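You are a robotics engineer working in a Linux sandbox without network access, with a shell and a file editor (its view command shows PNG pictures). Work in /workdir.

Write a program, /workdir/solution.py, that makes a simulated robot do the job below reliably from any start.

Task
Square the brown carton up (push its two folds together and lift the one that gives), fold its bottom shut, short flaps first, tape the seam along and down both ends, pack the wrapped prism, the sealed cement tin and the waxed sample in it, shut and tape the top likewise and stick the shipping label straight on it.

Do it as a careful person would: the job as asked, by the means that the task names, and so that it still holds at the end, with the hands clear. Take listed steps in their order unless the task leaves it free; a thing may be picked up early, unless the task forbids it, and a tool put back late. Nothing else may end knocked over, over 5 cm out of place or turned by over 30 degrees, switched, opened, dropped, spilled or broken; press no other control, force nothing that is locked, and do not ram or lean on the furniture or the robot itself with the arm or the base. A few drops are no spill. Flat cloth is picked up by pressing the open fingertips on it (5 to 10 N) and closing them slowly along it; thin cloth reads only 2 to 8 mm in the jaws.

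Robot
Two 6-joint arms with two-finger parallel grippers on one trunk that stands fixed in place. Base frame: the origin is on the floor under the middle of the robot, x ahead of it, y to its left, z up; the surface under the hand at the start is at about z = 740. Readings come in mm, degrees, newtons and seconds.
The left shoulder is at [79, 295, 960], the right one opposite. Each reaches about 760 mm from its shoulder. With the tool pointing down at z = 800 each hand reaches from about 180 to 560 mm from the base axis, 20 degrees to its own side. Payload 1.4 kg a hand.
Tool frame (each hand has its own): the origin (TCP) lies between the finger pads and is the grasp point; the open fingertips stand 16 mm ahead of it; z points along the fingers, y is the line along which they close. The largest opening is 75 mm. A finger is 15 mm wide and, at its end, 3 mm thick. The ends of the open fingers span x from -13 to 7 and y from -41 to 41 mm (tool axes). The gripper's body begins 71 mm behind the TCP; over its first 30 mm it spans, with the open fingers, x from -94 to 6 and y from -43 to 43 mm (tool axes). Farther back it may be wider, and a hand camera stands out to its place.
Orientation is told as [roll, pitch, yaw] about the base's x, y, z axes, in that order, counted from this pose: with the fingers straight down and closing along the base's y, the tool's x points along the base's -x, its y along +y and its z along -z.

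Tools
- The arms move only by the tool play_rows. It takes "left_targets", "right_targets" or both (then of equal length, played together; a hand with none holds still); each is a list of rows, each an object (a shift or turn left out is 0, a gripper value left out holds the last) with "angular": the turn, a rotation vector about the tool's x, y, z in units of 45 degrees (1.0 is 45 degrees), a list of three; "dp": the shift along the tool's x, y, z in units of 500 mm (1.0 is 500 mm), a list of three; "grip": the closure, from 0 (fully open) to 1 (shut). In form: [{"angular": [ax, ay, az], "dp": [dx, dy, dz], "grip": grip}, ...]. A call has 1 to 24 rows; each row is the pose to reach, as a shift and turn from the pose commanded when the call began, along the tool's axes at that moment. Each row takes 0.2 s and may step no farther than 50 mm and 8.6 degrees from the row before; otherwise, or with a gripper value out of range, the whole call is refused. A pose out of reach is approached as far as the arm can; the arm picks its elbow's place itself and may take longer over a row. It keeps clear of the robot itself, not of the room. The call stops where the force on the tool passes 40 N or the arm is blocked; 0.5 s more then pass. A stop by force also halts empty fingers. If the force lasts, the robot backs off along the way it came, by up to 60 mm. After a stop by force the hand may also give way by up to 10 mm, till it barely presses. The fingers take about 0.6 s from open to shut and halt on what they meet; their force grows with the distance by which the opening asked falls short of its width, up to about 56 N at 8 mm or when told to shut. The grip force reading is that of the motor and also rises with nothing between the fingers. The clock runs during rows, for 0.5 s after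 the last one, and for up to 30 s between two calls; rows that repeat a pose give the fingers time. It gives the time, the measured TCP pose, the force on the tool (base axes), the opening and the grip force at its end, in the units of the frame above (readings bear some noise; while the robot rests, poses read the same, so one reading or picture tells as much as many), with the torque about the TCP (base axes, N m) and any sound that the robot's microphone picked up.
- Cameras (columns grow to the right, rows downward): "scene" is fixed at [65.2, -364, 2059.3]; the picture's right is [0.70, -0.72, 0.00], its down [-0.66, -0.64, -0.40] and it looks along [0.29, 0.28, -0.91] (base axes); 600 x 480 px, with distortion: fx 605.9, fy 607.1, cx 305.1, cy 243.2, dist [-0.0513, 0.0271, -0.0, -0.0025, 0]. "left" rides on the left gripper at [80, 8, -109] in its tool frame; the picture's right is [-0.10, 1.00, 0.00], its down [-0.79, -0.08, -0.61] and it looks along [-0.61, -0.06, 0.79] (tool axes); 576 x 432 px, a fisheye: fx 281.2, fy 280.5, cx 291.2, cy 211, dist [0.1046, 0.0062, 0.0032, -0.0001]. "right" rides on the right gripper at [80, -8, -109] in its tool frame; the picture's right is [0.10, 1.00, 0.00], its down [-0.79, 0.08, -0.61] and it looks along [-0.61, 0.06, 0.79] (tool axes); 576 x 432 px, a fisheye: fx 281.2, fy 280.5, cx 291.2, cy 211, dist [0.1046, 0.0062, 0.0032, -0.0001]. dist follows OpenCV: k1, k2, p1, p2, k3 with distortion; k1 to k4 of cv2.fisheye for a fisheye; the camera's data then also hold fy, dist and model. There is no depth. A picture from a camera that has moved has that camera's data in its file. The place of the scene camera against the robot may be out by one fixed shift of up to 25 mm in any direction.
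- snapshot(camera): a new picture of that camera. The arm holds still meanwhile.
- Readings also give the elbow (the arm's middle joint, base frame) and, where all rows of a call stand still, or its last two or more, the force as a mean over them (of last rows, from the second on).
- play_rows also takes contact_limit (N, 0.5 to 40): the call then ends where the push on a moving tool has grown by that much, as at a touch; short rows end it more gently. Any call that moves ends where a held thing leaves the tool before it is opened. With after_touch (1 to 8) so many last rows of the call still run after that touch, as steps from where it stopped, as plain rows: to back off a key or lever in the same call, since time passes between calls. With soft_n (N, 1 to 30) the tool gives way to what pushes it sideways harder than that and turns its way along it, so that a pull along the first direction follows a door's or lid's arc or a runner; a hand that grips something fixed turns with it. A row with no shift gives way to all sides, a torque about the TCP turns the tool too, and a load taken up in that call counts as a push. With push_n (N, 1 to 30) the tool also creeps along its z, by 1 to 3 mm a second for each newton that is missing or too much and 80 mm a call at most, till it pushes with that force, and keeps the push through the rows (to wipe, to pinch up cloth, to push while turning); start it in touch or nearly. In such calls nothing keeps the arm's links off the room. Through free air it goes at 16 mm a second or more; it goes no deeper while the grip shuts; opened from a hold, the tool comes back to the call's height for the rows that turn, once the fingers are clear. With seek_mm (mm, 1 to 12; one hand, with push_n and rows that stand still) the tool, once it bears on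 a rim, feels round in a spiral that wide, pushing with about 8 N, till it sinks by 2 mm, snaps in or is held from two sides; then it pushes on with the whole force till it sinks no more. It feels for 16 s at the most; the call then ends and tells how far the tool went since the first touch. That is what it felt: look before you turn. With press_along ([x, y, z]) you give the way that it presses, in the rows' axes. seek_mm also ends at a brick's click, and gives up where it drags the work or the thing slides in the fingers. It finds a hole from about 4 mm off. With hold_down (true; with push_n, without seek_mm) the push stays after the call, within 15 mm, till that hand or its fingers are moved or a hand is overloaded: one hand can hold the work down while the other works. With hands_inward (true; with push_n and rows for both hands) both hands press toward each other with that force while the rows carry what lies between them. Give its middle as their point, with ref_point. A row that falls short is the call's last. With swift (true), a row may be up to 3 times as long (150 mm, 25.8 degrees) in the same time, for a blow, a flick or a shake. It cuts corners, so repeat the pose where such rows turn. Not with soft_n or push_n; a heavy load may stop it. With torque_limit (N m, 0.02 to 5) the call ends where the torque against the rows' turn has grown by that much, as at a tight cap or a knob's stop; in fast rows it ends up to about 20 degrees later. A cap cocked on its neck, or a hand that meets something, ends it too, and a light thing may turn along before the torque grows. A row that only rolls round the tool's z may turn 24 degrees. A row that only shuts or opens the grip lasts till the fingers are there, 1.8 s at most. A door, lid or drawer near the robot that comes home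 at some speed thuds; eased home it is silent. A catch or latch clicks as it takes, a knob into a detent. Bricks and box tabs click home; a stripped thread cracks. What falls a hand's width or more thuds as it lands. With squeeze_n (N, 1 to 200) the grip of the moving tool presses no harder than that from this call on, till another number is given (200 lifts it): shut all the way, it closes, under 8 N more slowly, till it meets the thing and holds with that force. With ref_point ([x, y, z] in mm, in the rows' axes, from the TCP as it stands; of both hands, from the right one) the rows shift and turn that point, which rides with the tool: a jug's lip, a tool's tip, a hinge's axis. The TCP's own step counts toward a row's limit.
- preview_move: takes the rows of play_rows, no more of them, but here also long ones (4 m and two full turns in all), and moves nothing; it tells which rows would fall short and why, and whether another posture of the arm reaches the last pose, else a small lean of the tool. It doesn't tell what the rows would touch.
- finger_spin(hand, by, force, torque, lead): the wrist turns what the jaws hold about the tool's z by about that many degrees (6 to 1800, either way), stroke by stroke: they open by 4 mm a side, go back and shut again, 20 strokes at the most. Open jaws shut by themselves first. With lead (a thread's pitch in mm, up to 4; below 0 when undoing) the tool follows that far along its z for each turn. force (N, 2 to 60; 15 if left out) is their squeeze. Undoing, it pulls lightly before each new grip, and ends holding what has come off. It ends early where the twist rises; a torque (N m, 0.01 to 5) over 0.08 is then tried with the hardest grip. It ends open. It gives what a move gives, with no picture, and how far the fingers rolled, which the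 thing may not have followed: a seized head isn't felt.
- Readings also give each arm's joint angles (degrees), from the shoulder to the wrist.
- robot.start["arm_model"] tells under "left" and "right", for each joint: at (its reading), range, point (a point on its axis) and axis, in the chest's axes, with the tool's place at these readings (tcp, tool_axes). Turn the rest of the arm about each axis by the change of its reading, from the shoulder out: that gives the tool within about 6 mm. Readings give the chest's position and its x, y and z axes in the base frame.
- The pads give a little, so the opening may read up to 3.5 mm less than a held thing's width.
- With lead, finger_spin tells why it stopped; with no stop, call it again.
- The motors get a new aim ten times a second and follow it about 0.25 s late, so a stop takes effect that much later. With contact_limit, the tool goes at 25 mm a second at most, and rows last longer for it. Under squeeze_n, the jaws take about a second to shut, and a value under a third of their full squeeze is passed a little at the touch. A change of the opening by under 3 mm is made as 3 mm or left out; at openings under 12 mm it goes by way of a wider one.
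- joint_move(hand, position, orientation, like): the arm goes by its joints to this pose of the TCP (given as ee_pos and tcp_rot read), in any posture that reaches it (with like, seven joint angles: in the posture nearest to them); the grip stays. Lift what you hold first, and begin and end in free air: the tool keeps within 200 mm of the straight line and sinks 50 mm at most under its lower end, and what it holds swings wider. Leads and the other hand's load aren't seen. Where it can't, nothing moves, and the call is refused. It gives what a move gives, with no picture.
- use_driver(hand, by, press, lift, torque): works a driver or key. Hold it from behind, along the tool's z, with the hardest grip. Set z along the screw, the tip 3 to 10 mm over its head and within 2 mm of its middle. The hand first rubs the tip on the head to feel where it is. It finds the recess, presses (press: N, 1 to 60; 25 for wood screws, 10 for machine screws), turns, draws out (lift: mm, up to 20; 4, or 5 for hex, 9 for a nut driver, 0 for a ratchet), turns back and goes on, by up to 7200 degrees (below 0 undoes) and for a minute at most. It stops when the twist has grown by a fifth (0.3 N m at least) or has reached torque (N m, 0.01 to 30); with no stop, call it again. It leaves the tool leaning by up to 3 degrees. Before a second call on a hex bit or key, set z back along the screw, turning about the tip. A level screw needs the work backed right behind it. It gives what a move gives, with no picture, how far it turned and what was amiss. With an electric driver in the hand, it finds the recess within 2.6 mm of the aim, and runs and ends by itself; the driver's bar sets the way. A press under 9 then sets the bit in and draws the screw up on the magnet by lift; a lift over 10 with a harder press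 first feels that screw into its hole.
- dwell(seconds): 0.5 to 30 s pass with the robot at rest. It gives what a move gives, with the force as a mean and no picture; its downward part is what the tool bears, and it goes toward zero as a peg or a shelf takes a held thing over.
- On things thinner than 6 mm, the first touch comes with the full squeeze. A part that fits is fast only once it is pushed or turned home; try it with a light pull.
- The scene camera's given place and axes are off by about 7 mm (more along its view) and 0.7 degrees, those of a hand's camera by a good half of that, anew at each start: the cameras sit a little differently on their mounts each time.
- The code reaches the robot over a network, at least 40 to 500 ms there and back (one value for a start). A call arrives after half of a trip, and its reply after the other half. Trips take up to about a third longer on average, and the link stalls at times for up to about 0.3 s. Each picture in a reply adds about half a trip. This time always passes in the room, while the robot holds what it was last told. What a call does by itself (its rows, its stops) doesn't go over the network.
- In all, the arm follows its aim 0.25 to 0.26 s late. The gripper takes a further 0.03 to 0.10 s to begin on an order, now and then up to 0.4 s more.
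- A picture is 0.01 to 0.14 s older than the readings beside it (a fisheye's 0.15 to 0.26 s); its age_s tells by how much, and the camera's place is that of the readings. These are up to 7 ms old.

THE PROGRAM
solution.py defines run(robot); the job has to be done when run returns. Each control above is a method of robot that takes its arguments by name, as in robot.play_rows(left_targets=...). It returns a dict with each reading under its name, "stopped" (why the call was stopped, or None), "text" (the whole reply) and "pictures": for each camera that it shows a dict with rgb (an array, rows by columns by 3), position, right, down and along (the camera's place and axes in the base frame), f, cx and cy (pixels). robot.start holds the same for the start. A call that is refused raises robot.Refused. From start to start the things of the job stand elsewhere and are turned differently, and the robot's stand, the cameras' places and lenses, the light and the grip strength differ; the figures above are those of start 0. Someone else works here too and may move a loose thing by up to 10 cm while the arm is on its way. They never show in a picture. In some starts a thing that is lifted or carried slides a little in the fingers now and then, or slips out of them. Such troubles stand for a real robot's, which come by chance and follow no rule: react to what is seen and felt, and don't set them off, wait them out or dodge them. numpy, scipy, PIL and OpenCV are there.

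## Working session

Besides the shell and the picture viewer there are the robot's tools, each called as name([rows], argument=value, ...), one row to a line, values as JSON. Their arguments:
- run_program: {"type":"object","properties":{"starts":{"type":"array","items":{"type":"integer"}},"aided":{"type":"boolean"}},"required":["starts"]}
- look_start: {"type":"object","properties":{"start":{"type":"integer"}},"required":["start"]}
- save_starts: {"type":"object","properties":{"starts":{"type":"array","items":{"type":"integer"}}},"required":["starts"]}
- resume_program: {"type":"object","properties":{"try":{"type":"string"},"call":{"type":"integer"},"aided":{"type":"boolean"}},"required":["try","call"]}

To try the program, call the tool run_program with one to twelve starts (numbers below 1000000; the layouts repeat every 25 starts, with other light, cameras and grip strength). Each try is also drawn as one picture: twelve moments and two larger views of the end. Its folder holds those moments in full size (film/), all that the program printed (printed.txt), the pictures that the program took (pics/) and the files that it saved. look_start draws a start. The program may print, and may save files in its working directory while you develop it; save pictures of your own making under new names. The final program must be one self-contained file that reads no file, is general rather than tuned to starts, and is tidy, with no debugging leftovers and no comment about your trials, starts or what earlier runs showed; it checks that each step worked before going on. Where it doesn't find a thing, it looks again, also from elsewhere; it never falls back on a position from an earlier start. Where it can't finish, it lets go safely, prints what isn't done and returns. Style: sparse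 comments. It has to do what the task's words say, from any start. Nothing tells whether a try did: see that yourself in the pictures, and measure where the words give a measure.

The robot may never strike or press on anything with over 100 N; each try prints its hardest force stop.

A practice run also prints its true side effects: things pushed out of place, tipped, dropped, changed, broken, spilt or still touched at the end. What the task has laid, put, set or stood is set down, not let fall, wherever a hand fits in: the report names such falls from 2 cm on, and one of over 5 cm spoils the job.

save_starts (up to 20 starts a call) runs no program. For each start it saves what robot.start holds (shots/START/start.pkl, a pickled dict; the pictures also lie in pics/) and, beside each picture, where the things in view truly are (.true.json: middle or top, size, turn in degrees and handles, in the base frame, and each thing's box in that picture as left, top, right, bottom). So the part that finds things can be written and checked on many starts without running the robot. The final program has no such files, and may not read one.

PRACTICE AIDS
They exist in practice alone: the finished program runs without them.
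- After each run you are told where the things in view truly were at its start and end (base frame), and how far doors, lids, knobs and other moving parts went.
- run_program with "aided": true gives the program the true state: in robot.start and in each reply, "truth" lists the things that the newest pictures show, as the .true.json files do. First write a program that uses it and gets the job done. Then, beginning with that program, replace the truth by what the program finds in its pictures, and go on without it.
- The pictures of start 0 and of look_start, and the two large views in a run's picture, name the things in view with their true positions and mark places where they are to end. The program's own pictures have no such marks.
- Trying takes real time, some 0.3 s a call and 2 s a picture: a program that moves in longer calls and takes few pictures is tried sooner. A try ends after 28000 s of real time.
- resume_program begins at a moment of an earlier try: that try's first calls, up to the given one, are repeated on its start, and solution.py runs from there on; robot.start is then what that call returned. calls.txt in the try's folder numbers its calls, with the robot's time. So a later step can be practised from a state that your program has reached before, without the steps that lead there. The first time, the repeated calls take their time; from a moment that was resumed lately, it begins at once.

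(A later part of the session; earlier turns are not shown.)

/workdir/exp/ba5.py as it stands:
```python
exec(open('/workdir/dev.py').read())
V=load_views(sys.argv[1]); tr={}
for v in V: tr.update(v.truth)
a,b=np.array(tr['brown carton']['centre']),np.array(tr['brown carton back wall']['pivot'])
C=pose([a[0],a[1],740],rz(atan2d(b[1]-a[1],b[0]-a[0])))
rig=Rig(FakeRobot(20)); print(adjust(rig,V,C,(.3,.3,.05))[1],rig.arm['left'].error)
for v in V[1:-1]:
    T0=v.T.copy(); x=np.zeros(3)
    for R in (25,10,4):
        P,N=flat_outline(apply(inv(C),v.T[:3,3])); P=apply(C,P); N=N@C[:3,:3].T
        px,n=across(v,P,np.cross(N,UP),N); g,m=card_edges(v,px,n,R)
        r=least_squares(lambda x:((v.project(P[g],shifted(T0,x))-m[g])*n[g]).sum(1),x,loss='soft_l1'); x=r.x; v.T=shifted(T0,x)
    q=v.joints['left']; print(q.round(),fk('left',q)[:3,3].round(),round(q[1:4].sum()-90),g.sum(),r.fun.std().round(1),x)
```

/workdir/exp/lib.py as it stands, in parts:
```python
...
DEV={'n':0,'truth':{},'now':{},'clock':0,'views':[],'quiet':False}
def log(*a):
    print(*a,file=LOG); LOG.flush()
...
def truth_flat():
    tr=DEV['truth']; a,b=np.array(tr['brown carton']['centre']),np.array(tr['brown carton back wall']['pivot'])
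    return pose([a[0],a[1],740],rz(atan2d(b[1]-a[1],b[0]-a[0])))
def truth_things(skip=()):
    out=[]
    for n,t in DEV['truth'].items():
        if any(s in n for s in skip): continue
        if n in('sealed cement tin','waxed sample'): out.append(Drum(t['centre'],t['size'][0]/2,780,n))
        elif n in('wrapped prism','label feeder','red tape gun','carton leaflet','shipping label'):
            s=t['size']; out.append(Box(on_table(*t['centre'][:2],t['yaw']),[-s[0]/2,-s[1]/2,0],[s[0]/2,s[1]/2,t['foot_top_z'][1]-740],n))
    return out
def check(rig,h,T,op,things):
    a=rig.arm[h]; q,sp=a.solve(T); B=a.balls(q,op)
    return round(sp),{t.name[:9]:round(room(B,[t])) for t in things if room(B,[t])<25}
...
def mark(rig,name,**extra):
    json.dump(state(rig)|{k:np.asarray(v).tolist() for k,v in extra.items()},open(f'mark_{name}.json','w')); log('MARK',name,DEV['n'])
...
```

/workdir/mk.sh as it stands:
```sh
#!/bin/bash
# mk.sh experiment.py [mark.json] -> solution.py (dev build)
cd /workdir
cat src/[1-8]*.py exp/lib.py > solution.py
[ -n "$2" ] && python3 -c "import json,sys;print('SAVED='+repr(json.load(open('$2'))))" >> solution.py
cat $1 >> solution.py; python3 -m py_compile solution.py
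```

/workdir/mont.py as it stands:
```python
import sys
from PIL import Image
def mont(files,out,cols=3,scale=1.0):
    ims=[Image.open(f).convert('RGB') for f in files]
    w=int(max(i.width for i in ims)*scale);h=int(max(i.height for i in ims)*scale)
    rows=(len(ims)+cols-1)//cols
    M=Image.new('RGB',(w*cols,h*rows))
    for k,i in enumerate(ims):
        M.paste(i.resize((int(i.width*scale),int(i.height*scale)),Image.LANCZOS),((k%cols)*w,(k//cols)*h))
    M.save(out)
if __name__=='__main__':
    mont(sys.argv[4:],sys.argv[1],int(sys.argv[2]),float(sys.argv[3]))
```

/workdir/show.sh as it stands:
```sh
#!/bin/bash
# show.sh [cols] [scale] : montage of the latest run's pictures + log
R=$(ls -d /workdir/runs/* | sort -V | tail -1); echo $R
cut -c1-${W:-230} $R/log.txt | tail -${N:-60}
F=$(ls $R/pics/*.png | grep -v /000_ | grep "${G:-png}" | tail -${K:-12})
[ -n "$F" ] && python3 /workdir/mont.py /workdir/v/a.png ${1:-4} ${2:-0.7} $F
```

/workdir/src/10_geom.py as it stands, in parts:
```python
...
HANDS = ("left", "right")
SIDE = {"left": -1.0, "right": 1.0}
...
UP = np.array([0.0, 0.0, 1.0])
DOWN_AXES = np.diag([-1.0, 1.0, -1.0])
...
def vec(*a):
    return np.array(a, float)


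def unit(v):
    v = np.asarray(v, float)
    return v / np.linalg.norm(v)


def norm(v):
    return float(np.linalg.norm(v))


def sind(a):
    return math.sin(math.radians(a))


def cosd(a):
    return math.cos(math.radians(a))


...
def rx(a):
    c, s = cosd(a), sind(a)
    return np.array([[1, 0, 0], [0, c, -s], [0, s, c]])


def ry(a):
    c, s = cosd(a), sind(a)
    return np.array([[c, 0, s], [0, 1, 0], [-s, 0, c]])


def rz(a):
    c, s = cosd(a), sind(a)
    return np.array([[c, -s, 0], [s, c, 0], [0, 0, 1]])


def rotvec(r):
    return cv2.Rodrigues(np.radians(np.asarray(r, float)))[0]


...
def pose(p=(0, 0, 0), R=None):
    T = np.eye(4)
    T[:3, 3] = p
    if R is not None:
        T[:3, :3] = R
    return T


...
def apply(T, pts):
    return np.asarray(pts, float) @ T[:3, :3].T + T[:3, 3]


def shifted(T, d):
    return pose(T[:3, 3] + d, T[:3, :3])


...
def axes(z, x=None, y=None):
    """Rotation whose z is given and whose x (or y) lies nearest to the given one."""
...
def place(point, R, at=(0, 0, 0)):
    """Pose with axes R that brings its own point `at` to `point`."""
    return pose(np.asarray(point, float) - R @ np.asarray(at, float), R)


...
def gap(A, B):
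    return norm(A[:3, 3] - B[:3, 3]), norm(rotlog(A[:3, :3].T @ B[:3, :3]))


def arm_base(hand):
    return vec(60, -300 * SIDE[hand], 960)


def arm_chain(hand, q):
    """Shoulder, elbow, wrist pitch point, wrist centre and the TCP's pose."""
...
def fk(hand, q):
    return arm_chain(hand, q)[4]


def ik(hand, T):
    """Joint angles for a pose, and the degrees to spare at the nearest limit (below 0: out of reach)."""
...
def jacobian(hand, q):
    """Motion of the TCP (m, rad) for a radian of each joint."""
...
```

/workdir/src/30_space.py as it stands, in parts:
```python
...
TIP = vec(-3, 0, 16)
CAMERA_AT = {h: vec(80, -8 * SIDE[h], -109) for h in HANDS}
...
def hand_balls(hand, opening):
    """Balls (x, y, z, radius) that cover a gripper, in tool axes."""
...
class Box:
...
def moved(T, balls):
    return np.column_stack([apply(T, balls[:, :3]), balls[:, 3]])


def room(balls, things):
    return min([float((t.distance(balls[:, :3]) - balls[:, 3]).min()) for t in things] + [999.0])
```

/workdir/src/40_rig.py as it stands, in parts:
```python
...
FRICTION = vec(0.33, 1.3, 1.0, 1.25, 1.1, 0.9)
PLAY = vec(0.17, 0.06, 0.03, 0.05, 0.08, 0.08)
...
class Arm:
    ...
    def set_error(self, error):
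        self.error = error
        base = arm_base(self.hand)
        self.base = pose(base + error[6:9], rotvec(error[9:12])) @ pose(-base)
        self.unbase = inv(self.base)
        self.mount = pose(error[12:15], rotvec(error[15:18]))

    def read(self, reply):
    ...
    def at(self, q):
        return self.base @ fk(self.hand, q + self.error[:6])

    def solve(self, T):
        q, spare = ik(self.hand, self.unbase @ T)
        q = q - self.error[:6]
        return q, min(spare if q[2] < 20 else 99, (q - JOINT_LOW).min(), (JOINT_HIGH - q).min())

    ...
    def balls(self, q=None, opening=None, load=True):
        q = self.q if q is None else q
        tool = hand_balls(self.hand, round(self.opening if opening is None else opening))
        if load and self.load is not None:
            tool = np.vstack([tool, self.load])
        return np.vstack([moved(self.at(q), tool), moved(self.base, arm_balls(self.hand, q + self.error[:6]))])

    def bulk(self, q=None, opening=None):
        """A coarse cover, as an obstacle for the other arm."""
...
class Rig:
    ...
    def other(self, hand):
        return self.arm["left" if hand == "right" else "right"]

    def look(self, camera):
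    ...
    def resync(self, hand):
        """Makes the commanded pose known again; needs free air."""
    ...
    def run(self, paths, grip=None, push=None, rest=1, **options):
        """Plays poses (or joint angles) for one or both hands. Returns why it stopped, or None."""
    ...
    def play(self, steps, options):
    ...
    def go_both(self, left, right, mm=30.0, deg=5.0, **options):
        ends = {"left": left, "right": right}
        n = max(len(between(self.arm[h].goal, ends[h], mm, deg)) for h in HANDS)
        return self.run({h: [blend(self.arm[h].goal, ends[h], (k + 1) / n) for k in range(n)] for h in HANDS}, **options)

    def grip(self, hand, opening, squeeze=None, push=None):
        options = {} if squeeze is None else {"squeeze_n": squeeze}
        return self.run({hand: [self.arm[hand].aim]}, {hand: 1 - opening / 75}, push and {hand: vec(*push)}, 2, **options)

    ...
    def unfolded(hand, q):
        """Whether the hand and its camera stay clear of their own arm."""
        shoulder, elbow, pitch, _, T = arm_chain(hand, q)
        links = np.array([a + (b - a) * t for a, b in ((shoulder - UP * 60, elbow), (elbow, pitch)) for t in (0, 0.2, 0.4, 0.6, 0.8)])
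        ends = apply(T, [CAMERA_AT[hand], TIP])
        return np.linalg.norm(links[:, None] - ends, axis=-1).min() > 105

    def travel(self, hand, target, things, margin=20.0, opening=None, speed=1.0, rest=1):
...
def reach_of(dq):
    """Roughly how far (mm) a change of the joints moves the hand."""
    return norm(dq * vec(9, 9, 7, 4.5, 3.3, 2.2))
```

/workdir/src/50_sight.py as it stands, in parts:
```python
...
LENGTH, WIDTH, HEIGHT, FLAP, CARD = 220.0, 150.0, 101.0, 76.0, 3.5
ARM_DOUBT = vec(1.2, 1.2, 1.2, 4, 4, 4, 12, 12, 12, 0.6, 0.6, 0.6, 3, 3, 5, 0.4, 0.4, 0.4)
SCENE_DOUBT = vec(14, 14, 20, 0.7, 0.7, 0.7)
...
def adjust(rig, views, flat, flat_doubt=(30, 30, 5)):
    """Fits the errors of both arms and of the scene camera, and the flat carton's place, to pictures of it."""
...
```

```bash
cd /workdir; cat > exp/ba6.py <<'EOF'
src=open('exp/ba5.py').read()
src=src[:src.index("    q=v.joints")]+'''    q=v.joints['left']; Tt=shifted(rig.arm['left'].at(q),x); qt=ik('left',Tt)[0]; rows.append(np.r_[q.round(),qt-q,Tt[:3,3]-fk('left',q)[:3,3]])
'''
rows=[]; exec(src)
for r in sorted(rows,key=lambda r:r[2]): print(r[:6].astype(int),r[6:12],r[12:])
EOF
python3 exp/ba6.py 009_start20; python3 -c "
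import pickle
d=pickle.load(open('/workdir/shots/20/start.pkl','rb')); print(d['text'][:900]); print([ (j['at'],j['point']) for j in d['arm_model']['left']['joints']] if 'joints' in d['arm_model']['left'] else d['arm_model']['left'].keys())"
```

```text
0.49637665720812085 [-0.1  0.6 -0.6  5.8 -1.9 -2.1 21.6  5.5 -6.4  0.  -0.1  0.   2.8  0.4 -4.3 -0.7  0.3 -0. ]
[17 63 31 69 41 57] [-0.  -0.4  3.2  2.8 -1.8 -1.9] [-16.2   3.1  -8.5]
[ 37  61  37  72 103  46] [-0.7  3.3 -4.8  7.2 -1.9 -2.6] [-14.8  13.1  -7.4]
[ 29  49  42  59  56 -22] [-1.1  2.6 -2.8  6.6 -2.2 -3.1] [-10.4  12.6 -13.1]
[ 30  48  44  59  57 -22] [-0.7  2.2 -2.3  6.2 -2.1 -2.7] [-12.5  10.2 -12. ]
[ 29  48  45  58  56 -22] [-1.1  3.3 -4.3  7.4 -2.2 -3.2] [ -8.9  12.2 -12.2]
[43 42 55 48 86 81] [-2.2  4.8 -6.5  7.8 -2.8 -3.9] [  3.7  16.7 -19.2]
[ 34  45  55  56  67 -66] [-1.6  4.5 -6.2  8.2 -2.3 -3.6] [ -3.4  12.9 -13.7]
[ 22  51  59  46  37 -44] [  4.2  27.3 -45.4  18.2  -0.3   4.9] [ 21.  -56.5 -31.4]
[ 40  49  59  59  81 100] [-2.3  5.  -7.6  8.8 -2.1 -4.3] [ 1.4 18.1 -9.9]
[27 43 67 34 66  9] [-1.9  5.6 -7.9  8.9 -2.7 -3.8] [  1.9  14.  -15.8]
[34 26 76 36 67  3] [-2.7  4.4 -5.2  7.6 -3.3 -4.4] [  5.9  17.8 -16.8]
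[ 46  35  81  35 122  59] [-2.6  3.  -3.5  5.  -2.8 -4.7] [  4.6  19.2 -15.4]
[20 28 85 32 63 -2] [-1.8  5.1 -6.2  7.7 -2.7 -3.8] [  1.8  11.2 -14.9]
[ 37  24  86  41 101 -58] [-2.4  4.  -4.   5.6 -2.7 -4.2] [  5.3  13.4 -16.9]
[ 21  26  87  54  48 -99] [-1.7  5.  -6.   8.3 -2.  -4.2] [ 0.3  7.4 -8.2]
[  4  29 100  32  56  20] [-1.2  5.3 -7.   8.2 -2.1 -3.3] [ 1.7  5.4 -5.6]
[ 21  17 106  28  49  32] [-2.   5.4 -5.7  7.8 -2.6 -4.5] [ 5.3 10.1 -9.9]
[ 11  34 107 -10  50  69] [-1.4  5.3 -7.2  8.6 -2.7 -3.3] [  8.3   6.5 -17.9]
[ 27  10 108  22  82  -8] [-2.4  4.4 -3.9  5.7 -3.1 -4.1] [  2.2  12.4 -17.1]
[  45   12  109   30   99 -100] [-3.   3.5 -2.6  4.7 -3.  -4.8] [  6.7  12.8 -19.4]
[ 37   1 113  36  97   5] [-3.3  3.8 -2.6  4.3 -3.1 -5. ] [  3.   16.1 -13.7]
[ 27   8 123   6  91  53] [-2.2  4.  -3.4  5.3 -3.1 -3.8] [ -0.5  10.6 -18.9]
[ 44   6 134 -24  93  69] [-3.6  4.  -2.4  4.2 -4.8 -4. ] [ 10.   12.8 -29.7]
clock: 0.0
left_ee_pos: [339.4, 274.3, 953.8]
left_tcp_rot: [0.4, -1.0, -0.4]
left_force: [0.2, 0.3, 0.7]
left_moment: [0.0, 0.01, 0.01]
left_opening: 74.9
left_finger_force: 0.0
left_joint angles: [4.8, 10.8, 0.0, 98.6, 69.7, 90.5, 4.5]
left_elbow: [128.9, 293.9, 1218.9]
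right_ee_pos: [267.5, -58.8, 953.1]
right_tcp_rot: [-0.3, -0.9, 1.1]
right_force: [0.7, -0.1, -0.9]
right_moment: [0.01, -0.04, 0.04]
right_opening: 74.9
right_finger_force: 0.1
right_joint angles: [44.3, 16.7, 0.0, 91.3, 71.5, 90.8, 43.2]
right_elbow: [129.0, -233.1, 1213.0]
chest position: [-0.2, 0.1, 960.0]
chest axes: [[1.0, 0.0, 0.0], [0.0, 1.0, 0.0], [0.0, 0.0, 1.0]]
dict_keys(['at', 'range', 'point', 'axis', 'slides', 'tcp', 'tool_axes'])
```

```bash
cd /workdir; cat > exp/ba7.py <<'EOF'
exec(open('/workdir/dev.py').read())
np.set_printoptions(precision=2)
D=[((17,63,31,69,41,57),-21.8),((37,61,37,72,103,46),-14.7),((29,49,42,59,56,-22),-13.2),((30,48,44,59,57,-22),-15.4),((29,48,45,58,56,-22),-11.7),((29,49,43,59,56,-22),-19.3),((43,42,55,48,86,81),0),((34,45,55,56,67,-66),-5.9),((40,49,59,59,81,100),0),((27,43,67,34,66,9),-.5),((21,26,87,54,48,-99),-2.2),((21,48,57,42,54,22),-8.9),((21,47,60,45,53,20),-9.2),((54,53,48,61,90,0),-.4),((17,30,87,60,51,17),1.8),((11,34,107,-10,50,69),1.5)]
for q,e in sorted(D,key=lambda d:d[1]):
    J=jacobian('left',vec(*q)); dq=np.degrees(np.linalg.solve(J,[.0216,.0055,-.0064,0,0,0]))
    print(q,round(1+e/21.6,2),np.linalg.svd(J)[1][-1].round(3),np.linalg.det(J).round(4),dq.round(1))
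EOF
python3 exp/ba7.py
```

```text
(17, 63, 31, 69, 41, 57) -0.01 0.03 0.0068 [ -1.3  14.3 -26.4  13.5  -0.4  -1.8]
(29, 49, 43, 59, 56, -22) 0.11 0.051 0.0135 [ -1.7   7.  -11.4   5.4  -0.8  -1.8]
(30, 48, 44, 59, 57, -22) 0.29 0.053 0.014 [ -1.8   6.7 -10.7   5.   -0.9  -1.9]
(37, 61, 37, 72, 103, 46) 0.32 0.041 0.0132 [ -1.9   7.  -11.9   4.5  -0.3  -2. ]
(29, 49, 42, 59, 56, -22) 0.39 0.049 0.0131 [ -1.7   7.2 -11.7   5.5  -0.9  -1.8]
(29, 48, 45, 58, 56, -22) 0.46 0.054 0.0143 [ -1.8   6.7 -10.7   5.   -0.8  -1.8]
(21, 47, 60, 45, 53, 20) 0.57 0.078 0.0192 [-1.5  5.9 -9.1  4.2 -0.7 -1.6]
(21, 48, 57, 42, 54, 22) 0.59 0.074 0.0188 [-1.5  6.1 -9.5  4.3 -0.8 -1.5]
(34, 45, 55, 56, 67, -66) 0.73 0.071 0.0197 [-2.   5.  -7.4  3.1 -0.8 -1.9]
(21, 26, 87, 54, 48, -99) 0.9 0.113 0.019 [-1.8  4.7 -5.6  2.5 -0.4 -2.4]
(27, 43, 67, 34, 66, 9) 0.98 0.09 0.0241 [-1.7  4.9 -7.   2.7 -1.  -1.5]
(54, 53, 48, 61, 90, 0) 0.98 0.06 0.0189 [-2.3  3.1 -4.2  1.1 -0.7 -2.2]
(43, 42, 55, 48, 86, 81) 1.0 0.072 0.0214 [-2.2  3.7 -4.9  1.3 -1.3 -1.8]
(40, 49, 59, 59, 81, 100) 1.0 0.078 0.0228 [-2.1  4.2 -6.2  2.2 -0.5 -2.1]
(11, 34, 107, -10, 50, 69) 1.07 0.141 0.0216 [-1.3  4.3 -5.9  2.3 -1.  -1.1]
(17, 30, 87, 60, 51, 17) 1.08 0.116 0.0199 [-1.7  4.9 -6.1  2.5 -0.1 -2.1]
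```

```bash
cd /workdir; python3 - <<'EOF'
s=open('src/40_rig.py').read()
s=s.replace('''        base = arm_base(self.hand)
        self.base = pose(base + error[6:9], rotvec(error[9:12])) @ pose(-base)
''','''        base = arm_base(self.hand)
        drift = (fk(self.hand, USUAL_POSTURE + error[:6]) - fk(self.hand, USUAL_POSTURE))[:3, 3]
        self.base = pose(base - drift + error[6:9], rotvec(error[9:12])) @ pose(-base)
''')
s=s.replace('''TRUNK = ''','''USUAL_POSTURE = vec(5, 15, 95, 70, 90, 0)
TRUNK = ''')
s=s.replace('''    def grip(self, hand, opening''','''    def trim(self, *hands, within=1.5, tries=3):
        """Nudges the joints that friction has left off their aim."""
        for _ in range(tries):
            step = {}
            for arm in (self.arm[h] for h in hands):
                if gap(arm.now, arm.goal)[0] > within:
                    miss, lead = arm.aim - arm.q + PLAY * arm.lean, arm.command - arm.q
                    way, off = np.sign(miss), np.abs(miss) > 0.08
                    command = arm.q + miss + way * np.maximum(way * lead, FRICTION * 0.9)
                    step[arm.hand] = (np.where(off, command, arm.command), arm.aim, np.where(off, way, arm.lean), None)
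            if not step:
                return
            self.play([step] * 2, {})

    def grip(self, hand, opening''')
open('src/40_rig.py','w').write(s)
s=open('src/50_sight.py').read()
s=s.replace("4, 4, 4, 12, 12, 12, 0.6","3, 3, 3, 4, 4, 4, 0.6")
s+='''

def survey_postures(rig, hand, target, things, count=6):
    """Unlike postures from which the hand's camera sees the target."""
    arm, found = rig.arm[hand], []
    things = things + TRUNK + [rig.other(hand).bulk()]
    for tried in range(30000):
        q = rig.rng.uniform((-35, -20, 70, -45, 50, -100), (65, 60, 140, 80, 130, 100))
        T = fk(hand, q)
        sight = target - apply(T, CAMERA_AT[hand])
        if (T[:3, :3].T @ unit(sight) @ unit((-0.45, 0, 0.9)) > cosd(16) and 200 < norm(sight) < 330 + tried / 80
                and sight[2] < -170 and room(arm.balls(q), things) > 35 and rig.unfolded(hand, q)):
            found.append(q)
        if len(found) == 40:
            break
    chosen = [arm.aim]
    while len(chosen) <= min(count, len(found)):
        chosen.append(max(found, key=lambda q: min(norm((q - c) * vec(2, 1.5, 1, 1, 1, 0.5)) for c in chosen)))
    for k in range(1, len(chosen)):
        chosen[k:] = sorted(chosen[k:], key=lambda q: reach_of(q - chosen[k - 1]))
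    return chosen[1:]
'''
open('src/50_sight.py','w').write(s)
EOF
python3 exp/t_cal.py | grep res
cat >> exp/lib.py <<'EOF'
PARK={h:pose([300,-430*SIDE[h],1000],DOWN_AXES) for h in HANDS}
def aided_calibrate(rig):
    TH=truth_things()
    for h in HANDS: rig.resync(h)
    rig.go_both(PARK['left'],PARK['right'],mm=40)
    V=[rig.look('scene')]; C=truth_flat(); TH=truth_things()+[Box(pose(),(0,-900,0),(900,900,790))]
    DEV['quiet']=True
    for h in HANDS:
        for q in survey_postures(rig,h,apply(C,[75,0,10]),TH):
            rig.travel(h,q,TH,rest=2); V.append(rig.look(h))
        rig.travel(h,PARK[h],TH)
    DEV['quiet']=False
    C,res=adjust(rig,V,C,(.3,.3,.05)); log('res',res,[a.error for a in rig.arm.values()])
    return C
def lowest(h,T,op): 
    B=moved(T,hand_balls(h,op)); return (B[:,2]-B[:,3]).min()
EOF
cat > exp/e5.py <<'EOF'
def main(rig):
    if 'SAVED' in globals(): C=np.array(SAVED['C'])
    else:
        C=aided_calibrate(rig); mark(rig,'cal',C=C)
    TH=truth_things()+[Box(C,(-110,-127,0),(260,127,13),'flat')]
    def tip(h,s,z,tilt,fwd):
        R=C[:3,:3]@ry(SIDE[h]*tilt)@rx(fwd)@axes(-UP,x=(0,-1,0))
        T=place(apply(C,(s,0,0)),R,TIP); return shifted(T,UP*(740+z-lowest(h,T,0)))
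    L=lambda s,z:tip('left',s,z,32,20); R=lambda s,z,t=32:tip('right',s,z,t,25)
    log(check(rig,'left',L(-120,0),0,TH),check(rig,'right',R(270,0),0,TH),ik('left',L(-120,0)),ik('right',R(270,0)),ik('right',R(110,140,15)))
    rig.travel('left',L(-122,25),TH,opening=0); rig.travel('right',R(272,25),TH,opening=0); rig.trim(*HANDS)
    rig.go_both(L(-122,1),R(272,1),mm=6); rig.look('left'); rig.look('right')
    u=C[:3,0]
    rig.go_both(L(-113,0),R(263,1),mm=2,push={'left':u*4,'right':-u*4},rest=2); rig.look('left'); rig.look('right')
    def arc(a): return R(113+150*cosd(a),150*sind(a)-4-12*min(1,a/60),32-a*17/90)
    last=2
    for a in (12,30,60,90):
        rig.run({'right':[arc(t) for t in np.arange(last+2,a+.1,2)]},push={'right':-u*(4 if a<50 else 1)},rest=2); last=a
        rig.look('scene')
    mark(rig,'sq',C=C)
    for a in (70,45):
        rig.run({'right':[arc(t) for t in np.arange(last-2.5,a-.1,-2.5)]},rest=2); last=a
        rig.look('scene')
EOF
./mk.sh exp/e5.py
```

```text
007_start20 0 1.5 res 0.51 gauge [3.1 0.1] err [1.6 0.3] [2.1 0.4] [1.5 0.2] [2.2 0.3]
007_start20 1 1.5 res 0.5 gauge [2.9 0.1] err [1.  0.3] [1.9 0.6] [1.9 0.2] [3.2 0.2]
007_start20 2 1.3 res 0.46 gauge [4.7 0.1] err [2.  0.6] [3.  0.7] [2.  0.1] [2.7 0.1]
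008_start19 0 1.5 res 0.48 gauge [0.5 0.1] err [0.9 0.2] [1.4 0.2] [0.8 0.2] [1.1 0.4]
008_start19 1 1.5 res 0.47 gauge [1.7 0.2] err [1.1 0.3] [1.3 0.3] [1.3 0.4] [1.7 0.4]
008_start19 2 1.3 res 0.45 gauge [0.7 0. ] err [1.2 0.3] [1.6 0.3] [1.1 0.3] [1.5 0.4]
008_start3 0 1.5 res 0.49 gauge [1.3 0.4] err [2.1 0.4] [3.3 0.5] [3.3 0.2] [4.7 0.3]
008_start3 1 1.5 res 0.47 gauge [1.1 0.3] err [0.9 0.3] [1.9 0.4] [3.2 0.3] [4.7 0.5]
008_start3 2 1.3 res 0.48 gauge [1.6 0. ] err [2.4 0.3] [4.7 0.5] [3.5 0.4] [4.6 0.7]
```

run_program(starts=[20], aided=true)

```text
start 20: the program ran to its end; ended at 101 s after 55 calls; force stops 0; side effects: none; picture: runs/010_start20/film.png
truly, at the start (base frame, mm): brown carton middle [463.0, -23.0, 742.0], turned -74.0 degrees; wrapped prism middle [385.0, 274.0, 760.0], turned -79.0 degrees; brown carton inside top [420.0, -35.0, 818.0], turned -74.0 degrees; sealed cement tin middle [476.0, 202.0, 760.0], turned -155.0 degrees; waxed sample middle [526.0, 292.0, 760.0], turned -165.0 degrees; shipping label middle [624.0, 200.0, 815.0], turned -95.0 degrees; brown carton left bottom flap middle [371.0, -13.0, 748.0], turned to 0.0 degrees (shut 90.0, open 0.0); brown carton front bottom flap middle [377.0, -48.0, 742.0], turned to 0.0 degrees (shut 90.0, open 0.0); brown carton left wall middle [453.0, 11.0, 748.0], turned to 2.0 degrees (shut 90.0, open 0.0); brown carton back bottom flap middle [419.0, -191.0, 751.0], turned to 0.0 degrees (shut 90.0, open 0.0); brown carton back wall middle [505.0, -167.0, 751.0], turned to 178.0 degrees (shut 90.0, open 0.0); brown carton left top flap middle [534.0, 35.0, 748.0], turned to 0.0 degrees (shut 90.0, open 0.0); brown carton front top flap middle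 [548.0, 2.0, 742.0], turned to 0.0 degrees (shut 90.0, open 0.0); label feeder middle [650.0, 198.0, 777.0], turned -95.0 degrees; brown carton back top flap middle [590.0, -142.0, 751.0], turned to 0.0 degrees (shut 90.0, open 0.0)
truly, at the end (base frame, mm): brown carton middle [456.0, -1.0, 742.0], turned -76.0 degrees; wrapped prism middle [385.0, 274.0, 760.0], turned -79.0 degrees; brown carton inside top [413.0, -11.0, 819.0], turned -76.0 degrees; sealed cement tin middle [476.0, 202.0, 760.0], turned -155.0 degrees; waxed sample middle [526.0, 292.0, 760.0], turned -165.0 degrees; shipping label middle [624.0, 200.0, 815.0], turned -95.0 degrees; brown carton left wall middle [448.0, 33.0, 748.0], turned to 2.0 degrees (shut 90.0, open 0.0); brown carton left bottom flap middle [366.0, 13.0, 748.0], turned to 0.0 degrees (shut 90.0, open 0.0); brown carton left top flap middle [531.0, 53.0, 748.0], turned to 0.0 degrees (shut 90.0, open 0.0); brown carton front bottom flap middle [370.0, -22.0, 742.0], turned to -0.0 degrees (shut 90.0, open 0.0); brown carton right wall middle [500.0, -181.0, 744.0], turned to 2.0 degrees (shut 90.0, open 0.0); brown carton front top flap middle [543.0, 20.0, 742.0], turned to -0.0 degrees (shut 90.0, open 0.0); brown carton back wall middle [492.0, -147.0, 751.0], turned to 178.0 degrees (shut 90.0, open 0.0); brown carton right top flap middle [582.0, -161.0, 744.0], turned to -0.0 degrees (shut 90.0, open 0.0); brown carton right bottom flap middle [417.0, -201.0, 744.0], turned to -0.0 degrees (shut 90.0, open 0.0); brown carton back top flap middle [578.0, -126.0, 751.0], turned to 0.0 degrees (shut 90.0, open 0.0)
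truly, parts that move: brown carton left bottom flap turns from 90 (shut) to 0 (open) degrees: 0 at the start, 0 to 0 on the way, 0 at the end; brown carton front bottom flap turns from 90 (shut) to 0 (open) degrees: 0 at the start, 0 to 0 on the way, -0 at the end; brown carton left wall turns from 90 (shut) to 0 (open) degrees: 2 at the start, 2 to 2 on the way, 2 at the end; brown carton back bottom flap turns from 90 (shut) to 0 (open) degrees: 0 at the start, 0 to 0 on the way, 0 at the end; brown carton back wall turns from 90 (shut) to 0 (open) degrees: 178 at the start, 178 to 178 on the way, 178 at the end; brown carton left top flap turns from 90 (shut) to 0 (open) degrees: 0 at the start, 0 to 0 on the way, 0 at the end; brown carton front top flap turns from 90 (shut) to 0 (open) degrees: 0 at the start, 0 to 0 on the way, -0 at the end; brown carton back top flap turns from 90 (shut) to 0 (open) degrees: 0 at the start, 0 to 0 on the way, 0 at the end
```

```bash
cd /workdir; K=10 ./show.sh 4 0.6
```

```text
/workdir/runs/010_start20
3 t4 l [300 429 998] e[ 0 -0.5 -1.6]/0.3 F[-3 -1 -1] o74.9 g0 | r [ 298 -430 998] e[-1.6 0.2 -2.2]/0.7 F[-2 2 -1] o74.9 g0 
4 snap scene Kb=0 Kw=178 [463.0, -23.0, 742.0] -74.0 0
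res 0.48526680942751277 [array([ 0.3,  0.6,  0.2,  5.1, -2. , -1.7,  1.5,  2.3,  0.2,  0.3, -0.3,  0.2,  2.5,  0.2, -3.2, -0.7,  0.4,  0. ]), array([-0.4,  0.5,  0.1, -1. , -0.8, -0.6, -0.8,  0.3,  0.9, -0.3, -0.1, -0.1, -3.2,  1.
MARK cal 32
(41, {'flat': 6}) (50, {'red tape ': 11, 'flat': 6}) (array([ 20.6,  34.4, 128.6, -18.6,  78.8,  46.1]), np.float64(46.394208759619914)) (array([-10.5,  57.6,  77.1,  33.3,  51.8, -15.2]), np.float64(49.7768928131564)) (array([15.
33 t71 l [410 103 775] e[-8.9 3.8 -5.9]/1.5 F[1 1 1] o0.0 g41 
34 t74 r [ 532 -294 778] e[ 0.2 0 -2.3]/0.4 F[-4 0 0] o0.0 g41 
35 t75 l [414 101 777] e[-5.2 1.9 -3.4]/0.7 F[-2 0 0] o0.0 g41 | r [ 533 -291 779] e[ 1.3 2.5 -1.3]/0.3 F[ 2 -0 -1] o0.0 g41 
36 t76 l [423 97 783] e[ 3.9 -1.7 1.8]/0.5 F[-2 1 2] o0.0 g40 | r [ 525 -291 774] e[-6.4 2.9 -6.2]/1.3 F[ 1 0 -2] o0.0 g41 
37 t77 l [416 100 778] e[-2.9 1.2 -2.4]/0.5 F[ 1 -0 -0] o0.0 g41 | r [ 529 -293 778] e[-2.4 0.8 -2.9]/0.5 F[ 0 0 -1] o0.0 g41 
38 t79 l [416 99 755] e[-3.1 0.2 -2.2]/0.5 F[-0 -1 1] o0.0 g41 | r [ 532 -293 759] e[0.5 0.8 2 ]/0.7 F[0 0 1] o0.0 g40 
39 snap left lb=0 rb=-0 fb=0 Kb=0 lt=0 Kt=0 ft=0 Kw=178 lw=2 [463.0, -23.0, 742.0] -74.0 0
40 snap right lb=0 rb=-0 fb=0 Kb=0 lt=0 Kt=0 ft=0 Kw=178 lw=2 rw=2 [463.0, -23.0, 742.0] -74.0 0
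41 t81 l [431 78 767] e[ 9.7 -12.4 11.7]/3.6 F[-2 1 1] o0.0 g40 | r [ 524 -277 756] e[-4.4 8.3 -1 ]/1.7 F[ 4 -3 1] o0.0 g40 
42 snap left lb=0 rb=-0 fb=0 Kb=0 lt=0 ft=0 Kt=0 Kw=178 lw=2 rw=2 [461.0, -15.0, 742.0] -75.0 0
43 snap right lb=0 rb=-0 fb=0 Kb=0 lt=0 ft=0 Kt=0 Kw=178 lw=2 rw=2 [461.0, -14.0, 742.0] -75.0 0
44 t84 r [ 512 -264 774] e[-16.1 17.6 -6.2]/5.4 F[ 3 -1 -1] o0.0 g41 
45 snap scene lb=0 rb=-0 fb=-0 Kb=0 lt=0 ft=-0 Kt=0 Kw=178 lw=2 rw=2 [456.0, -1.0, 742.0] -76.0 0
46 t87 r [ 509 -246 817] e[-13.7 18.4 -4.1]/5.5 F[ 3 -1 -1] o0.0 g41 
47 snap scene lb=0 fb=-0 rb=-0 Kb=0 lt=0 ft=-0 Kt=0 Kw=178 lw=2 rw=2 [456.0, -1.0, 742.0] -76.0 0
48 t91 r [ 501 -208 864] e[-6.3 2.7 -6.4]/1.9 F[ 3 -0 -0] o0.0 g41 
49 snap scene lb=0 fb=-0 rb=-0 Kb=0 lt=0 ft=-0 Kt=0 Kw=178 lw=2 rw=2 [456.0, -1.0, 742.0] -76.0 0
50 t95 r [ 485 -135 885] e[-0.9 2.8 -5.9]/1.5 F[3 0 0] o0.0 g40 
51 snap scene lb=0 fb=-0 Kb=0 rb=-0 lt=0 ft=-0 Kt=0 Kw=178 lw=2 rw=2 [456.0, -1.0, 742.0] -76.0 0
MARK sq 51
52 t98 r [ 497 -185 882] e[-3.3 2.1 0.1]/0.4 F[-3 0 -0] o0.0 g41 
53 snap scene lb=0 fb=-0 rb=-0 Kb=0 lt=0 ft=-0 Kt=0 Kw=178 lw=2 rw=2 [456.0, -1.0, 742.0] -76.0 0
54 t101 r [ 514 -239 849] e[-2 2.2 -0.2]/0.6 F[-4 0 0] o0.0 g41 
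55 snap scene lb=0 fb=-0 rb=-0 Kb=0 lt=0 ft=-0 Kt=0 Kw=178 lw=2 rw=2 [456.0, -1.0, 742.0] -76.0 0
```

View /workdir/v/a.png

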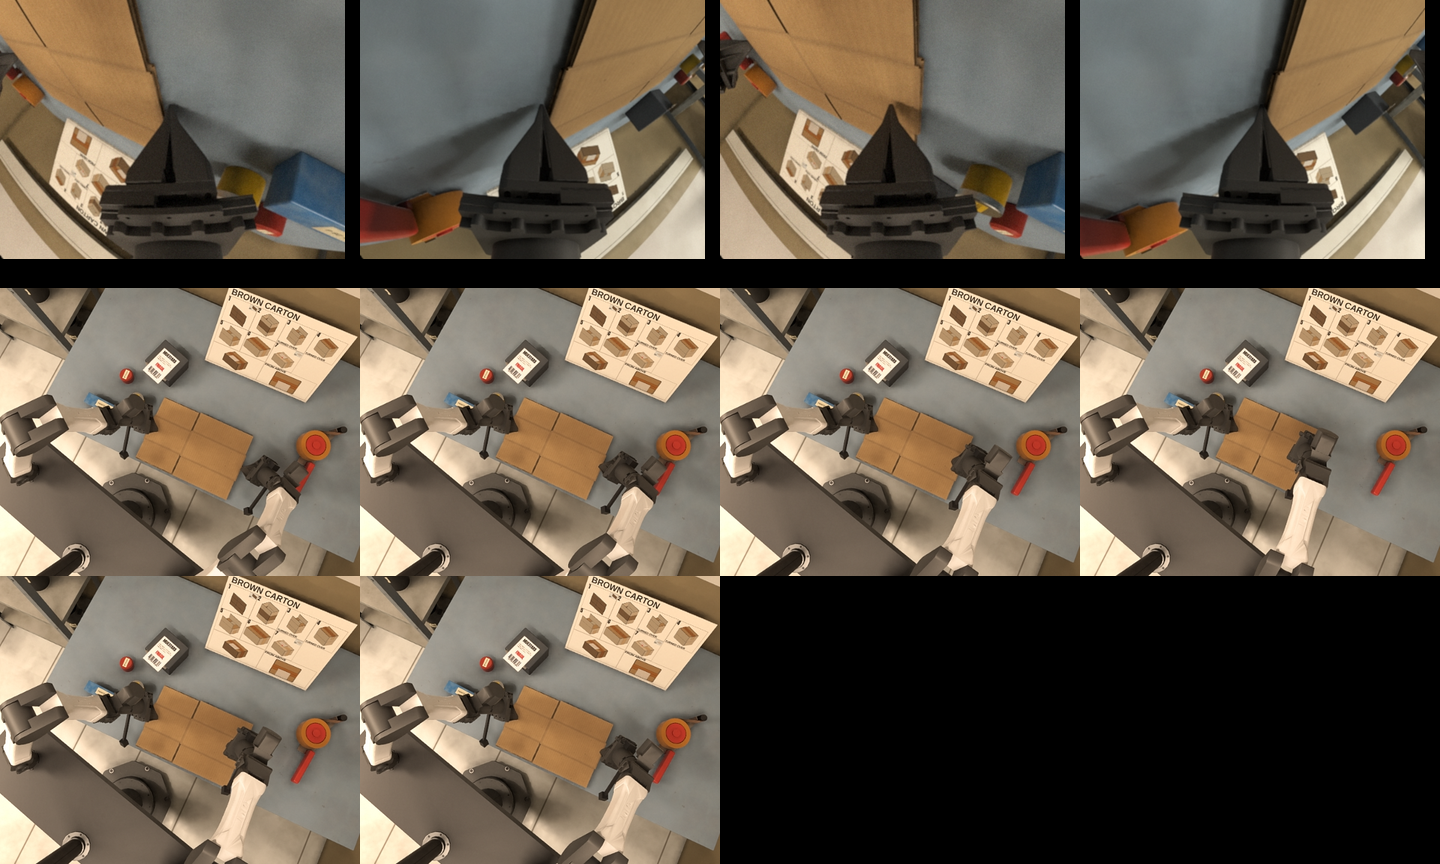

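```bash
cd /workdir; cat > exp/fr.py <<'EOF'
exec(open('/workdir/dev.py').read())
np.set_printoptions(precision=2)
def grav(h,q):
    sh,el,pi,wr,T=arm_chain(h,q); s=SIDE[h]
    M=[(1.5,(sh+el)/2,1),(1.0,(el+pi)/2,2),(0.45,(pi+wr)/2,3),(0.4,wr,4),(0.7,apply(T,[-44,0,-100]),5)]
    ac=rz(s*q[0])[:,1]; ov=np.cross(unit(wr-pi),ac)
    ax=[(sh,UP),(sh,ac),(el,ac),(pi,ac),(wr,-s*ov),(wr,s*T[:3,2])]
    return np.array([sum(np.cross(p-o,-UP*m*9.81e-3)@A for m,p,l in M if l>=j) for j,(o,A) in enumerate(ax)])
if __name__=='__main__':
 for j in range(6):
  print('joint',j+1)
  for run in ('007_start20','008_start19','008_start3'):
    D=pickle.load(open(f'runs/{run}/data.pkl','rb'))['data']
    for h in HANDS:
        d=[x for x in D if x['h']==h and abs(x['cmd']-x['q0'])[j]>5]
        s=np.array([np.sign(x['cmd']-x['q0'])[j] for x in d]); g=np.array([grav(h,x['q2'])[j] for x in d]); y=np.array([(x['cmd']-x['q2'])[j] for x in d])
        A=np.column_stack([s,s*(abs(g)-abs(g).mean()),1+0*s,g-g.mean()]) if j in(1,2,3) else np.column_stack([s,1+0*s]); c=np.linalg.lstsq(A,y,rcond=None)[0]
        print('  ',run[4:],h[0],c,'g',g.mean().round(1),'res',(y-A@c).std().round(2),end='' if h=='left' else '\n')
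EOF
python3 exp/fr.py
```

```text
joint 1
   start20 l [ 0.24 -0.03] g 0.0 res 0.08   start20 r [0.41 0.  ] g 0.0 res 0.17
   start19 l [ 0.38 -0.06] g 0.0 res 0.09   start19 r [ 0.53 -0.02] g 0.0 res 0.21
   start3 l [ 0.21 -0.08] g 0.0 res 0.18   start3 r [0.25 0.02] g 0.0 res 0.16
joint 2
   start20 l [ 1.47  0.1  -0.27 -0.  ] g 8.1 res 0.22   start20 r [ 1.26  0.06 -0.08 -0.1 ] g 6.6 res 0.04
   start19 l [ 1.4   0.2  -0.37  0.02] g 7.7 res 0.26   start19 r [ 1.28  0.14 -0.24 -0.03] g 6.6 res 0.15
   start3 l [ 1.47  0.09 -0.27 -0.03] g 8.0 res 0.18   start3 r [ 1.08  0.07 -0.16 -0.02] g 6.9 res 0.24
joint 3
   start20 l [ 1.03 -0.1  -0.23  0.86] g 5.5 res 0.29   start20 r [ 1.03 -0.03 -0.21 -0.04] g 5.3 res 0.3
   start19 l [ 0.96  0.04 -0.04  0.59] g 5.6 res 0.41   start19 r [ 0.88  0.3  -0.08 -0.73] g 5.5 res 0.29
   start3 l [1.17 0.22 0.04 0.08] g 5.5 res 0.21   start3 r [ 0.89 -0.26 -0.02  0.52] g 5.2 res 0.35
joint 4
   start20 l [ 1.31  0.15  0.11 -0.32] g 0.6 res 0.25   start20 r [ 0.92 -0.47 -0.12 -0.56] g 0.4 res 0.18
   start19 l [ 1.25 -0.24 -0.17  0.6 ] g 0.6 res 0.29   start19 r [ 1.2   0.73 -0.03  0.36] g 0.6 res 0.21
   start3 l [ 1.31  0.5  -0.16 -0.25] g 0.7 res 0.22   start3 r [ 1.15 -0.47 -0.1  -0.54] g 0.3 res 0.18
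joint 5
   start20 l [1.12 0.02] g 0.1 res 0.1   start20 r [1.2  0.02] g 0.0 res 0.16
   start19 l [ 1.07 -0.05] g 0.1 res 0.11   start19 r [1.16 0.04] g 0.1 res 0.11
   start3 l [ 0.95 -0.02] g 0.1 res 0.13   start3 r [ 0.98 -0.02] g 0.1 res 0.17
joint 6
   start20 l [0.75 0.  ] g 0.0 res 0.11   start20 r [0.93 0.04] g -0.0 res 0.16
   start19 l [ 1.01 -0.07] g -0.0 res 0.14   start19 r [ 0.87 -0.  ] g 0.0 res 0.21
   start3 l [ 0.82 -0.04] g 0.0 res 0.13   start3 r [0.86 0.02] g 0.0 res 0.07
```

```bash
cd /workdir; cp runs/010_start20/mark_cal.json exp/m20_cal.json; cat > exp/e6.py <<'EOF'
def main(rig):
    DEV['quiet']=True; TH=truth_things(); out=[]
    for h in HANDS: rig.travel(h,pose([450,-200*SIDE[h],880],ry(-25)@DOWN_AXES),TH)
    q0={h:rig.arm[h].aim.copy() for h in HANDS}
    for d in list(np.arange(0,3.7,.4))+list(np.arange(3.2,-3.7,-.4))+[0,1,2,3,-1,-2,2,-2]:
        rig.play([{h:(q0[h]+d,q0[h],np.zeros(6),None) for h in HANDS}]*2,{})
        log(f'{d:.1f}',*[(rig.arm[h].q-q0[h]).round(2).tolist() for h in HANDS],rig.arm['left'].force)
EOF
./mk.sh exp/e6.py exp/m20_cal.json
```

```text
(no output)
```

resume_program(try="010_start20", call=32, aided=true)

```text
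start 20: the program ran to its end; ended at 100 s after 31 calls; force stops 0; side effects: none; picture: runs/011_start20/film.png
truly, at the start (base frame, mm): brown carton middle [463.0, -23.0, 742.0], turned -74.0 degrees; wrapped prism middle [385.0, 274.0, 760.0], turned -79.0 degrees; brown carton inside top [420.0, -35.0, 818.0], turned -74.0 degrees; sealed cement tin middle [476.0, 202.0, 760.0], turned -155.0 degrees; waxed sample middle [526.0, 292.0, 760.0], turned -165.0 degrees; shipping label middle [624.0, 200.0, 815.0], turned -95.0 degrees; brown carton left bottom flap middle [371.0, -13.0, 748.0], turned to 0.0 degrees (shut 90.0, open 0.0); brown carton front bottom flap middle [377.0, -48.0, 742.0], turned to 0.0 degrees (shut 90.0, open 0.0); brown carton left wall middle [453.0, 11.0, 748.0], turned to 2.0 degrees (shut 90.0, open 0.0); brown carton back bottom flap middle [419.0, -191.0, 751.0], turned to 0.0 degrees (shut 90.0, open 0.0); brown carton back wall middle [505.0, -167.0, 751.0], turned to 178.0 degrees (shut 90.0, open 0.0); brown carton left top flap middle [534.0, 35.0, 748.0], turned to 0.0 degrees (shut 90.0, open 0.0); brown carton front top flap middle [548.0, 2.0, 742.0], turned to 0.0 degrees (shut 90.0, open 0.0); label feeder middle [650.0, 198.0, 777.0], turned -95.0 degrees; brown carton back top flap middle [590.0, -142.0, 751.0], turned to 0.0 degrees (shut 90.0, open 0.0)
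truly, at the end (base frame, mm): brown carton middle [463.0, -23.0, 742.0], turned -74.0 degrees; wrapped prism middle [385.0, 274.0, 760.0], turned -79.0 degrees; brown carton inside top [420.0, -35.0, 818.0], turned -74.0 degrees; sealed cement tin middle [476.0, 202.0, 760.0], turned -155.0 degrees; waxed sample middle [526.0, 292.0, 760.0], turned -165.0 degrees; shipping label middle [624.0, 200.0, 815.0], turned -95.0 degrees; brown carton back wall middle [505.0, -167.0, 751.0], turned to 178.0 degrees (shut 90.0, open 0.0); brown carton back bottom flap middle [419.0, -191.0, 751.0], turned to 0.0 degrees (shut 90.0, open 0.0); brown carton back top flap middle [590.0, -142.0, 751.0], turned to 0.0 degrees (shut 90.0, open 0.0); label feeder middle [650.0, 198.0, 777.0], turned -95.0 degrees; brown carton left top flap middle [534.0, 35.0, 748.0], turned to 0.0 degrees (shut 90.0, open 0.0); brown carton front bottom flap middle [377.0, -48.0, 742.0], turned to 0.0 degrees (shut 90.0, open 0.0); brown carton left wall middle [453.0, 11.0, 748.0], turned to 2.0 degrees (shut 90.0, open 0.0); brown carton front top flap middle [548.0, 2.0, 742.0], turned to 0.0 degrees (shut 90.0, open 0.0); brown carton left bottom flap middle [371.0, -13.0, 748.0], turned to 0.0 degrees (shut 90.0, open 0.0); red tape gun middle [709.0, -426.0, 769.0], turned 6.0 degrees
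truly, parts that move: brown carton left bottom flap turns from 90 (shut) to 0 (open) degrees: 0 at the start, 0 to 0 on the way, 0 at the end; brown carton front bottom flap turns from 90 (shut) to 0 (open) degrees: 0 at the start, 0 to 0 on the way, 0 at the end; brown carton left wall turns from 90 (shut) to 0 (open) degrees: 2 at the start, 2 to 2 on the way, 2 at the end; brown carton back bottom flap turns from 90 (shut) to 0 (open) degrees: 0 at the start, 0 to 0 on the way, 0 at the end; brown carton back wall turns from 90 (shut) to 0 (open) degrees: 178 at the start, 178 to 178 on the way, 178 at the end; brown carton left top flap turns from 90 (shut) to 0 (open) degrees: 0 at the start, 0 to 0 on the way, 0 at the end; brown carton front top flap turns from 90 (shut) to 0 (open) degrees: 0 at the start, 0 to 0 on the way, 0 at the end; brown carton back top flap turns from 90 (shut) to 0 (open) degrees: 0 at the start, 0 to 0 on the way, 0 at the end
```

```bash
cd /workdir; K=0 ./show.sh 4 0.6 | tr -d ','
```

```text
/workdir/runs/011_start20
0.0 [0.38 0.23 -0.22 0.36 0.24 0.46] [0.12 0.56 -0.01 -0.26 -0.28 -0.1] [ 0.9 -0.6 -0.6]
0.4 [0.4 0.28 -0.19 0.33 0.07 0.4] [0.22 0.61 -0.12 -0.1 -0.3 -0.09] [-0.6  0.1  1.1]
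0.8 [0.67 0.28 0.34 0.25 0.17 0.54] [0.31 0.54 0.05 -0.2 -0.31 -0.1] [-0.2 -0.3 -0.1]
1.2 [0.74 0.36 0.31 0.32 0.17 0.62] [0.82 0.62 0.38 -0.02 0.31 0.52] [-0.6  0.7  1. ]
1.6 [1.21 0.51 0.56 0.27 0.3 0.74] [1.16 0.65 0.97 0.32 0.38 0.67] [0.4 1.  1. ]
2.0 [1.52 0.82 1.32 0.42 0.74 1.14] [1.48 0.82 1.26 1.02 0.78 1.28] [0.2 0.9 1. ]
2.4 [1.92 1.16 1.76 0.69 1.28 1.58] [1.96 1.15 1.75 1.22 1.36 1.47] [ 0.1 -0.3  1.4]
2.8 [2.37 1.47 2.11 1.23 1.62 1.83] [2.11 1.5 2.14 1.59 1.52 2.01] [ 0.6  1.1 -0.1]
3.2 [2.75 2.02 2.43 1.8 1.98 2.5] [2.66 1.69 3.02 1.73 2.01 2.19] [0.1 0.2 0.9]
3.6 [3.03 2.43 2.59 2.18 2.2 2.73] [3.14 2.14 3.25 2.12 2.61 2.86] [-0.5  1.4  0.9]
3.2 [3.03 2.53 2.65 2.33 2.45 2.87] [3.11 2.34 3.17 2.28 2.51 2.86] [-1.1  0.1  0.4]
2.8 [2.91 2.56 2.51 2.48 2.54 2.86] [2.87 2.37 3.13 2.29 2.5 2.81] [-0.5  0.1  0. ]
2.4 [2.71 2.44 2.68 2.28 2.44 2.74] [2.8 2.27 3.24 2.14 2.42 2.73] [-1.2  0.5 -0.1]
2.0 [2.3 2.39 2.54 2.45 2.4 2.65] [2.68 2.29 3.16 2.2 2.41 2.71] [-1.4  1.  -1.2]
1.6 [2.01 2.36 2.36 2.34 2.43 2.42] [2.29 2.3 2.73 2.31 2.41 2.7] [-0.9 -0.3 -1.6]
1.2 [1.55 2.27 2.24 2.23 2.26 1.59] [1.66 2.25 2.46 2.13 2.28 2.14] [ 0.1 -0.7 -0.3]
0.8 [1.21 2.23 1.81 2.27 1.91 1.57] [1.38 2.22 1.9 2.07 1.99 1.61] [ 0.3 -0.1 -0.6]
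0.4 [0.8 2.22 1.39 1.97 1.43 1.08] [0.98 2.16 1.36 1.71 1.6 1.42] [ 0.5 -1.  -2.2]
0.0 [0.55 1.71 0.9 1.61 1.24 0.65] [0.56 1.56 1.27 0.95 1.34 1.15] [ 0.4 -1.  -1.7]
-0.4 [0.09 1.23 0.47 0.99 0.81 0.26] [0.37 1.52 0.71 0.72 1.07 0.6] [ 0.8 -0.7 -1.2]
-0.8 [-0.47 0.77 0.36 0.32 0.24 -0.35] [-0.38 0.98 0.5 0.13 0.35 0.14] [ 0.6 -0.6 -0.6]
-1.2 [-0.94 0.38 0.15 0.28 -0.44 -0.69] [-0.88 0.71 0.07 -0.15 -0.16 -0.52] [ 0.2 -0.1 -1. ]
-1.6 [-1.15 0.18 -0.44 -0.01 -0.54 -0.89] [-1.02 0.01 -0.08 -0.58 -0.31 -0.98] [ 0.3  0.2 -1.6]
-2.0 [-1.62 -0.24 -0.74 -0.46 -0.98 -1.49] [-1.61 -0.18 -0.85 -0.78 -0.84 -1.1] [ 0.4 -0.7 -1.8]
-2.4 [-2.05 -0.72 -1.19 -1.22 -1.4 -1.88] [-2.0 -0.71 -1.07 -1.35 -1.17 -1.68] [ 0.   0.1 -1.8]
-2.8 [-2.47 -1.13 -1.5 -1.49 -1.92 -2.15] [-2.23 -1.25 -1.14 -2.04 -1.46 -1.95] [ 0.7 -1.1 -1.3]
-3.2 [-2.86 -1.61 -1.71 -1.9 -2.26 -2.67] [-2.62 -1.35 -1.79 -2.29 -1.84 -2.41] [-0.6 -0.5 -1. ]
-3.6 [-3.22 -1.83 -2.16 -2.34 -2.52 -2.92] [-3.07 -1.57 -2.66 -2.32 -2.3 -2.84] [ 0.2 -0.3 -0.9]
Traceback (most recent call last):
  File "solution.py" line 875 in run
    try: main(rig)
         ~~~~^^^^^
  File "solution.py" line 900 in main
    rig.play([{h:(q0[h]+dq0[h]np.zeros(6)None) for h in HANDS}]*2{})
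    ~~~~~~~~^^^^^^^^^^^^^^^^^^^^^^^^^^^^^^^^^^^^^^^^^^^^^^^^^^^^^^^^^^^^
  File "solution.py" line 532 in play
    reply = self.call("play_rows" **args **options)
  File "solution.py" line 433 in call
    reply = getattr(self.robot name)(**args)
Refused: row 1 steps farther than a row can; nothing moved

ls: cannot access '/workdir/runs/011_start20/pics/*.png': No such file or directory
```

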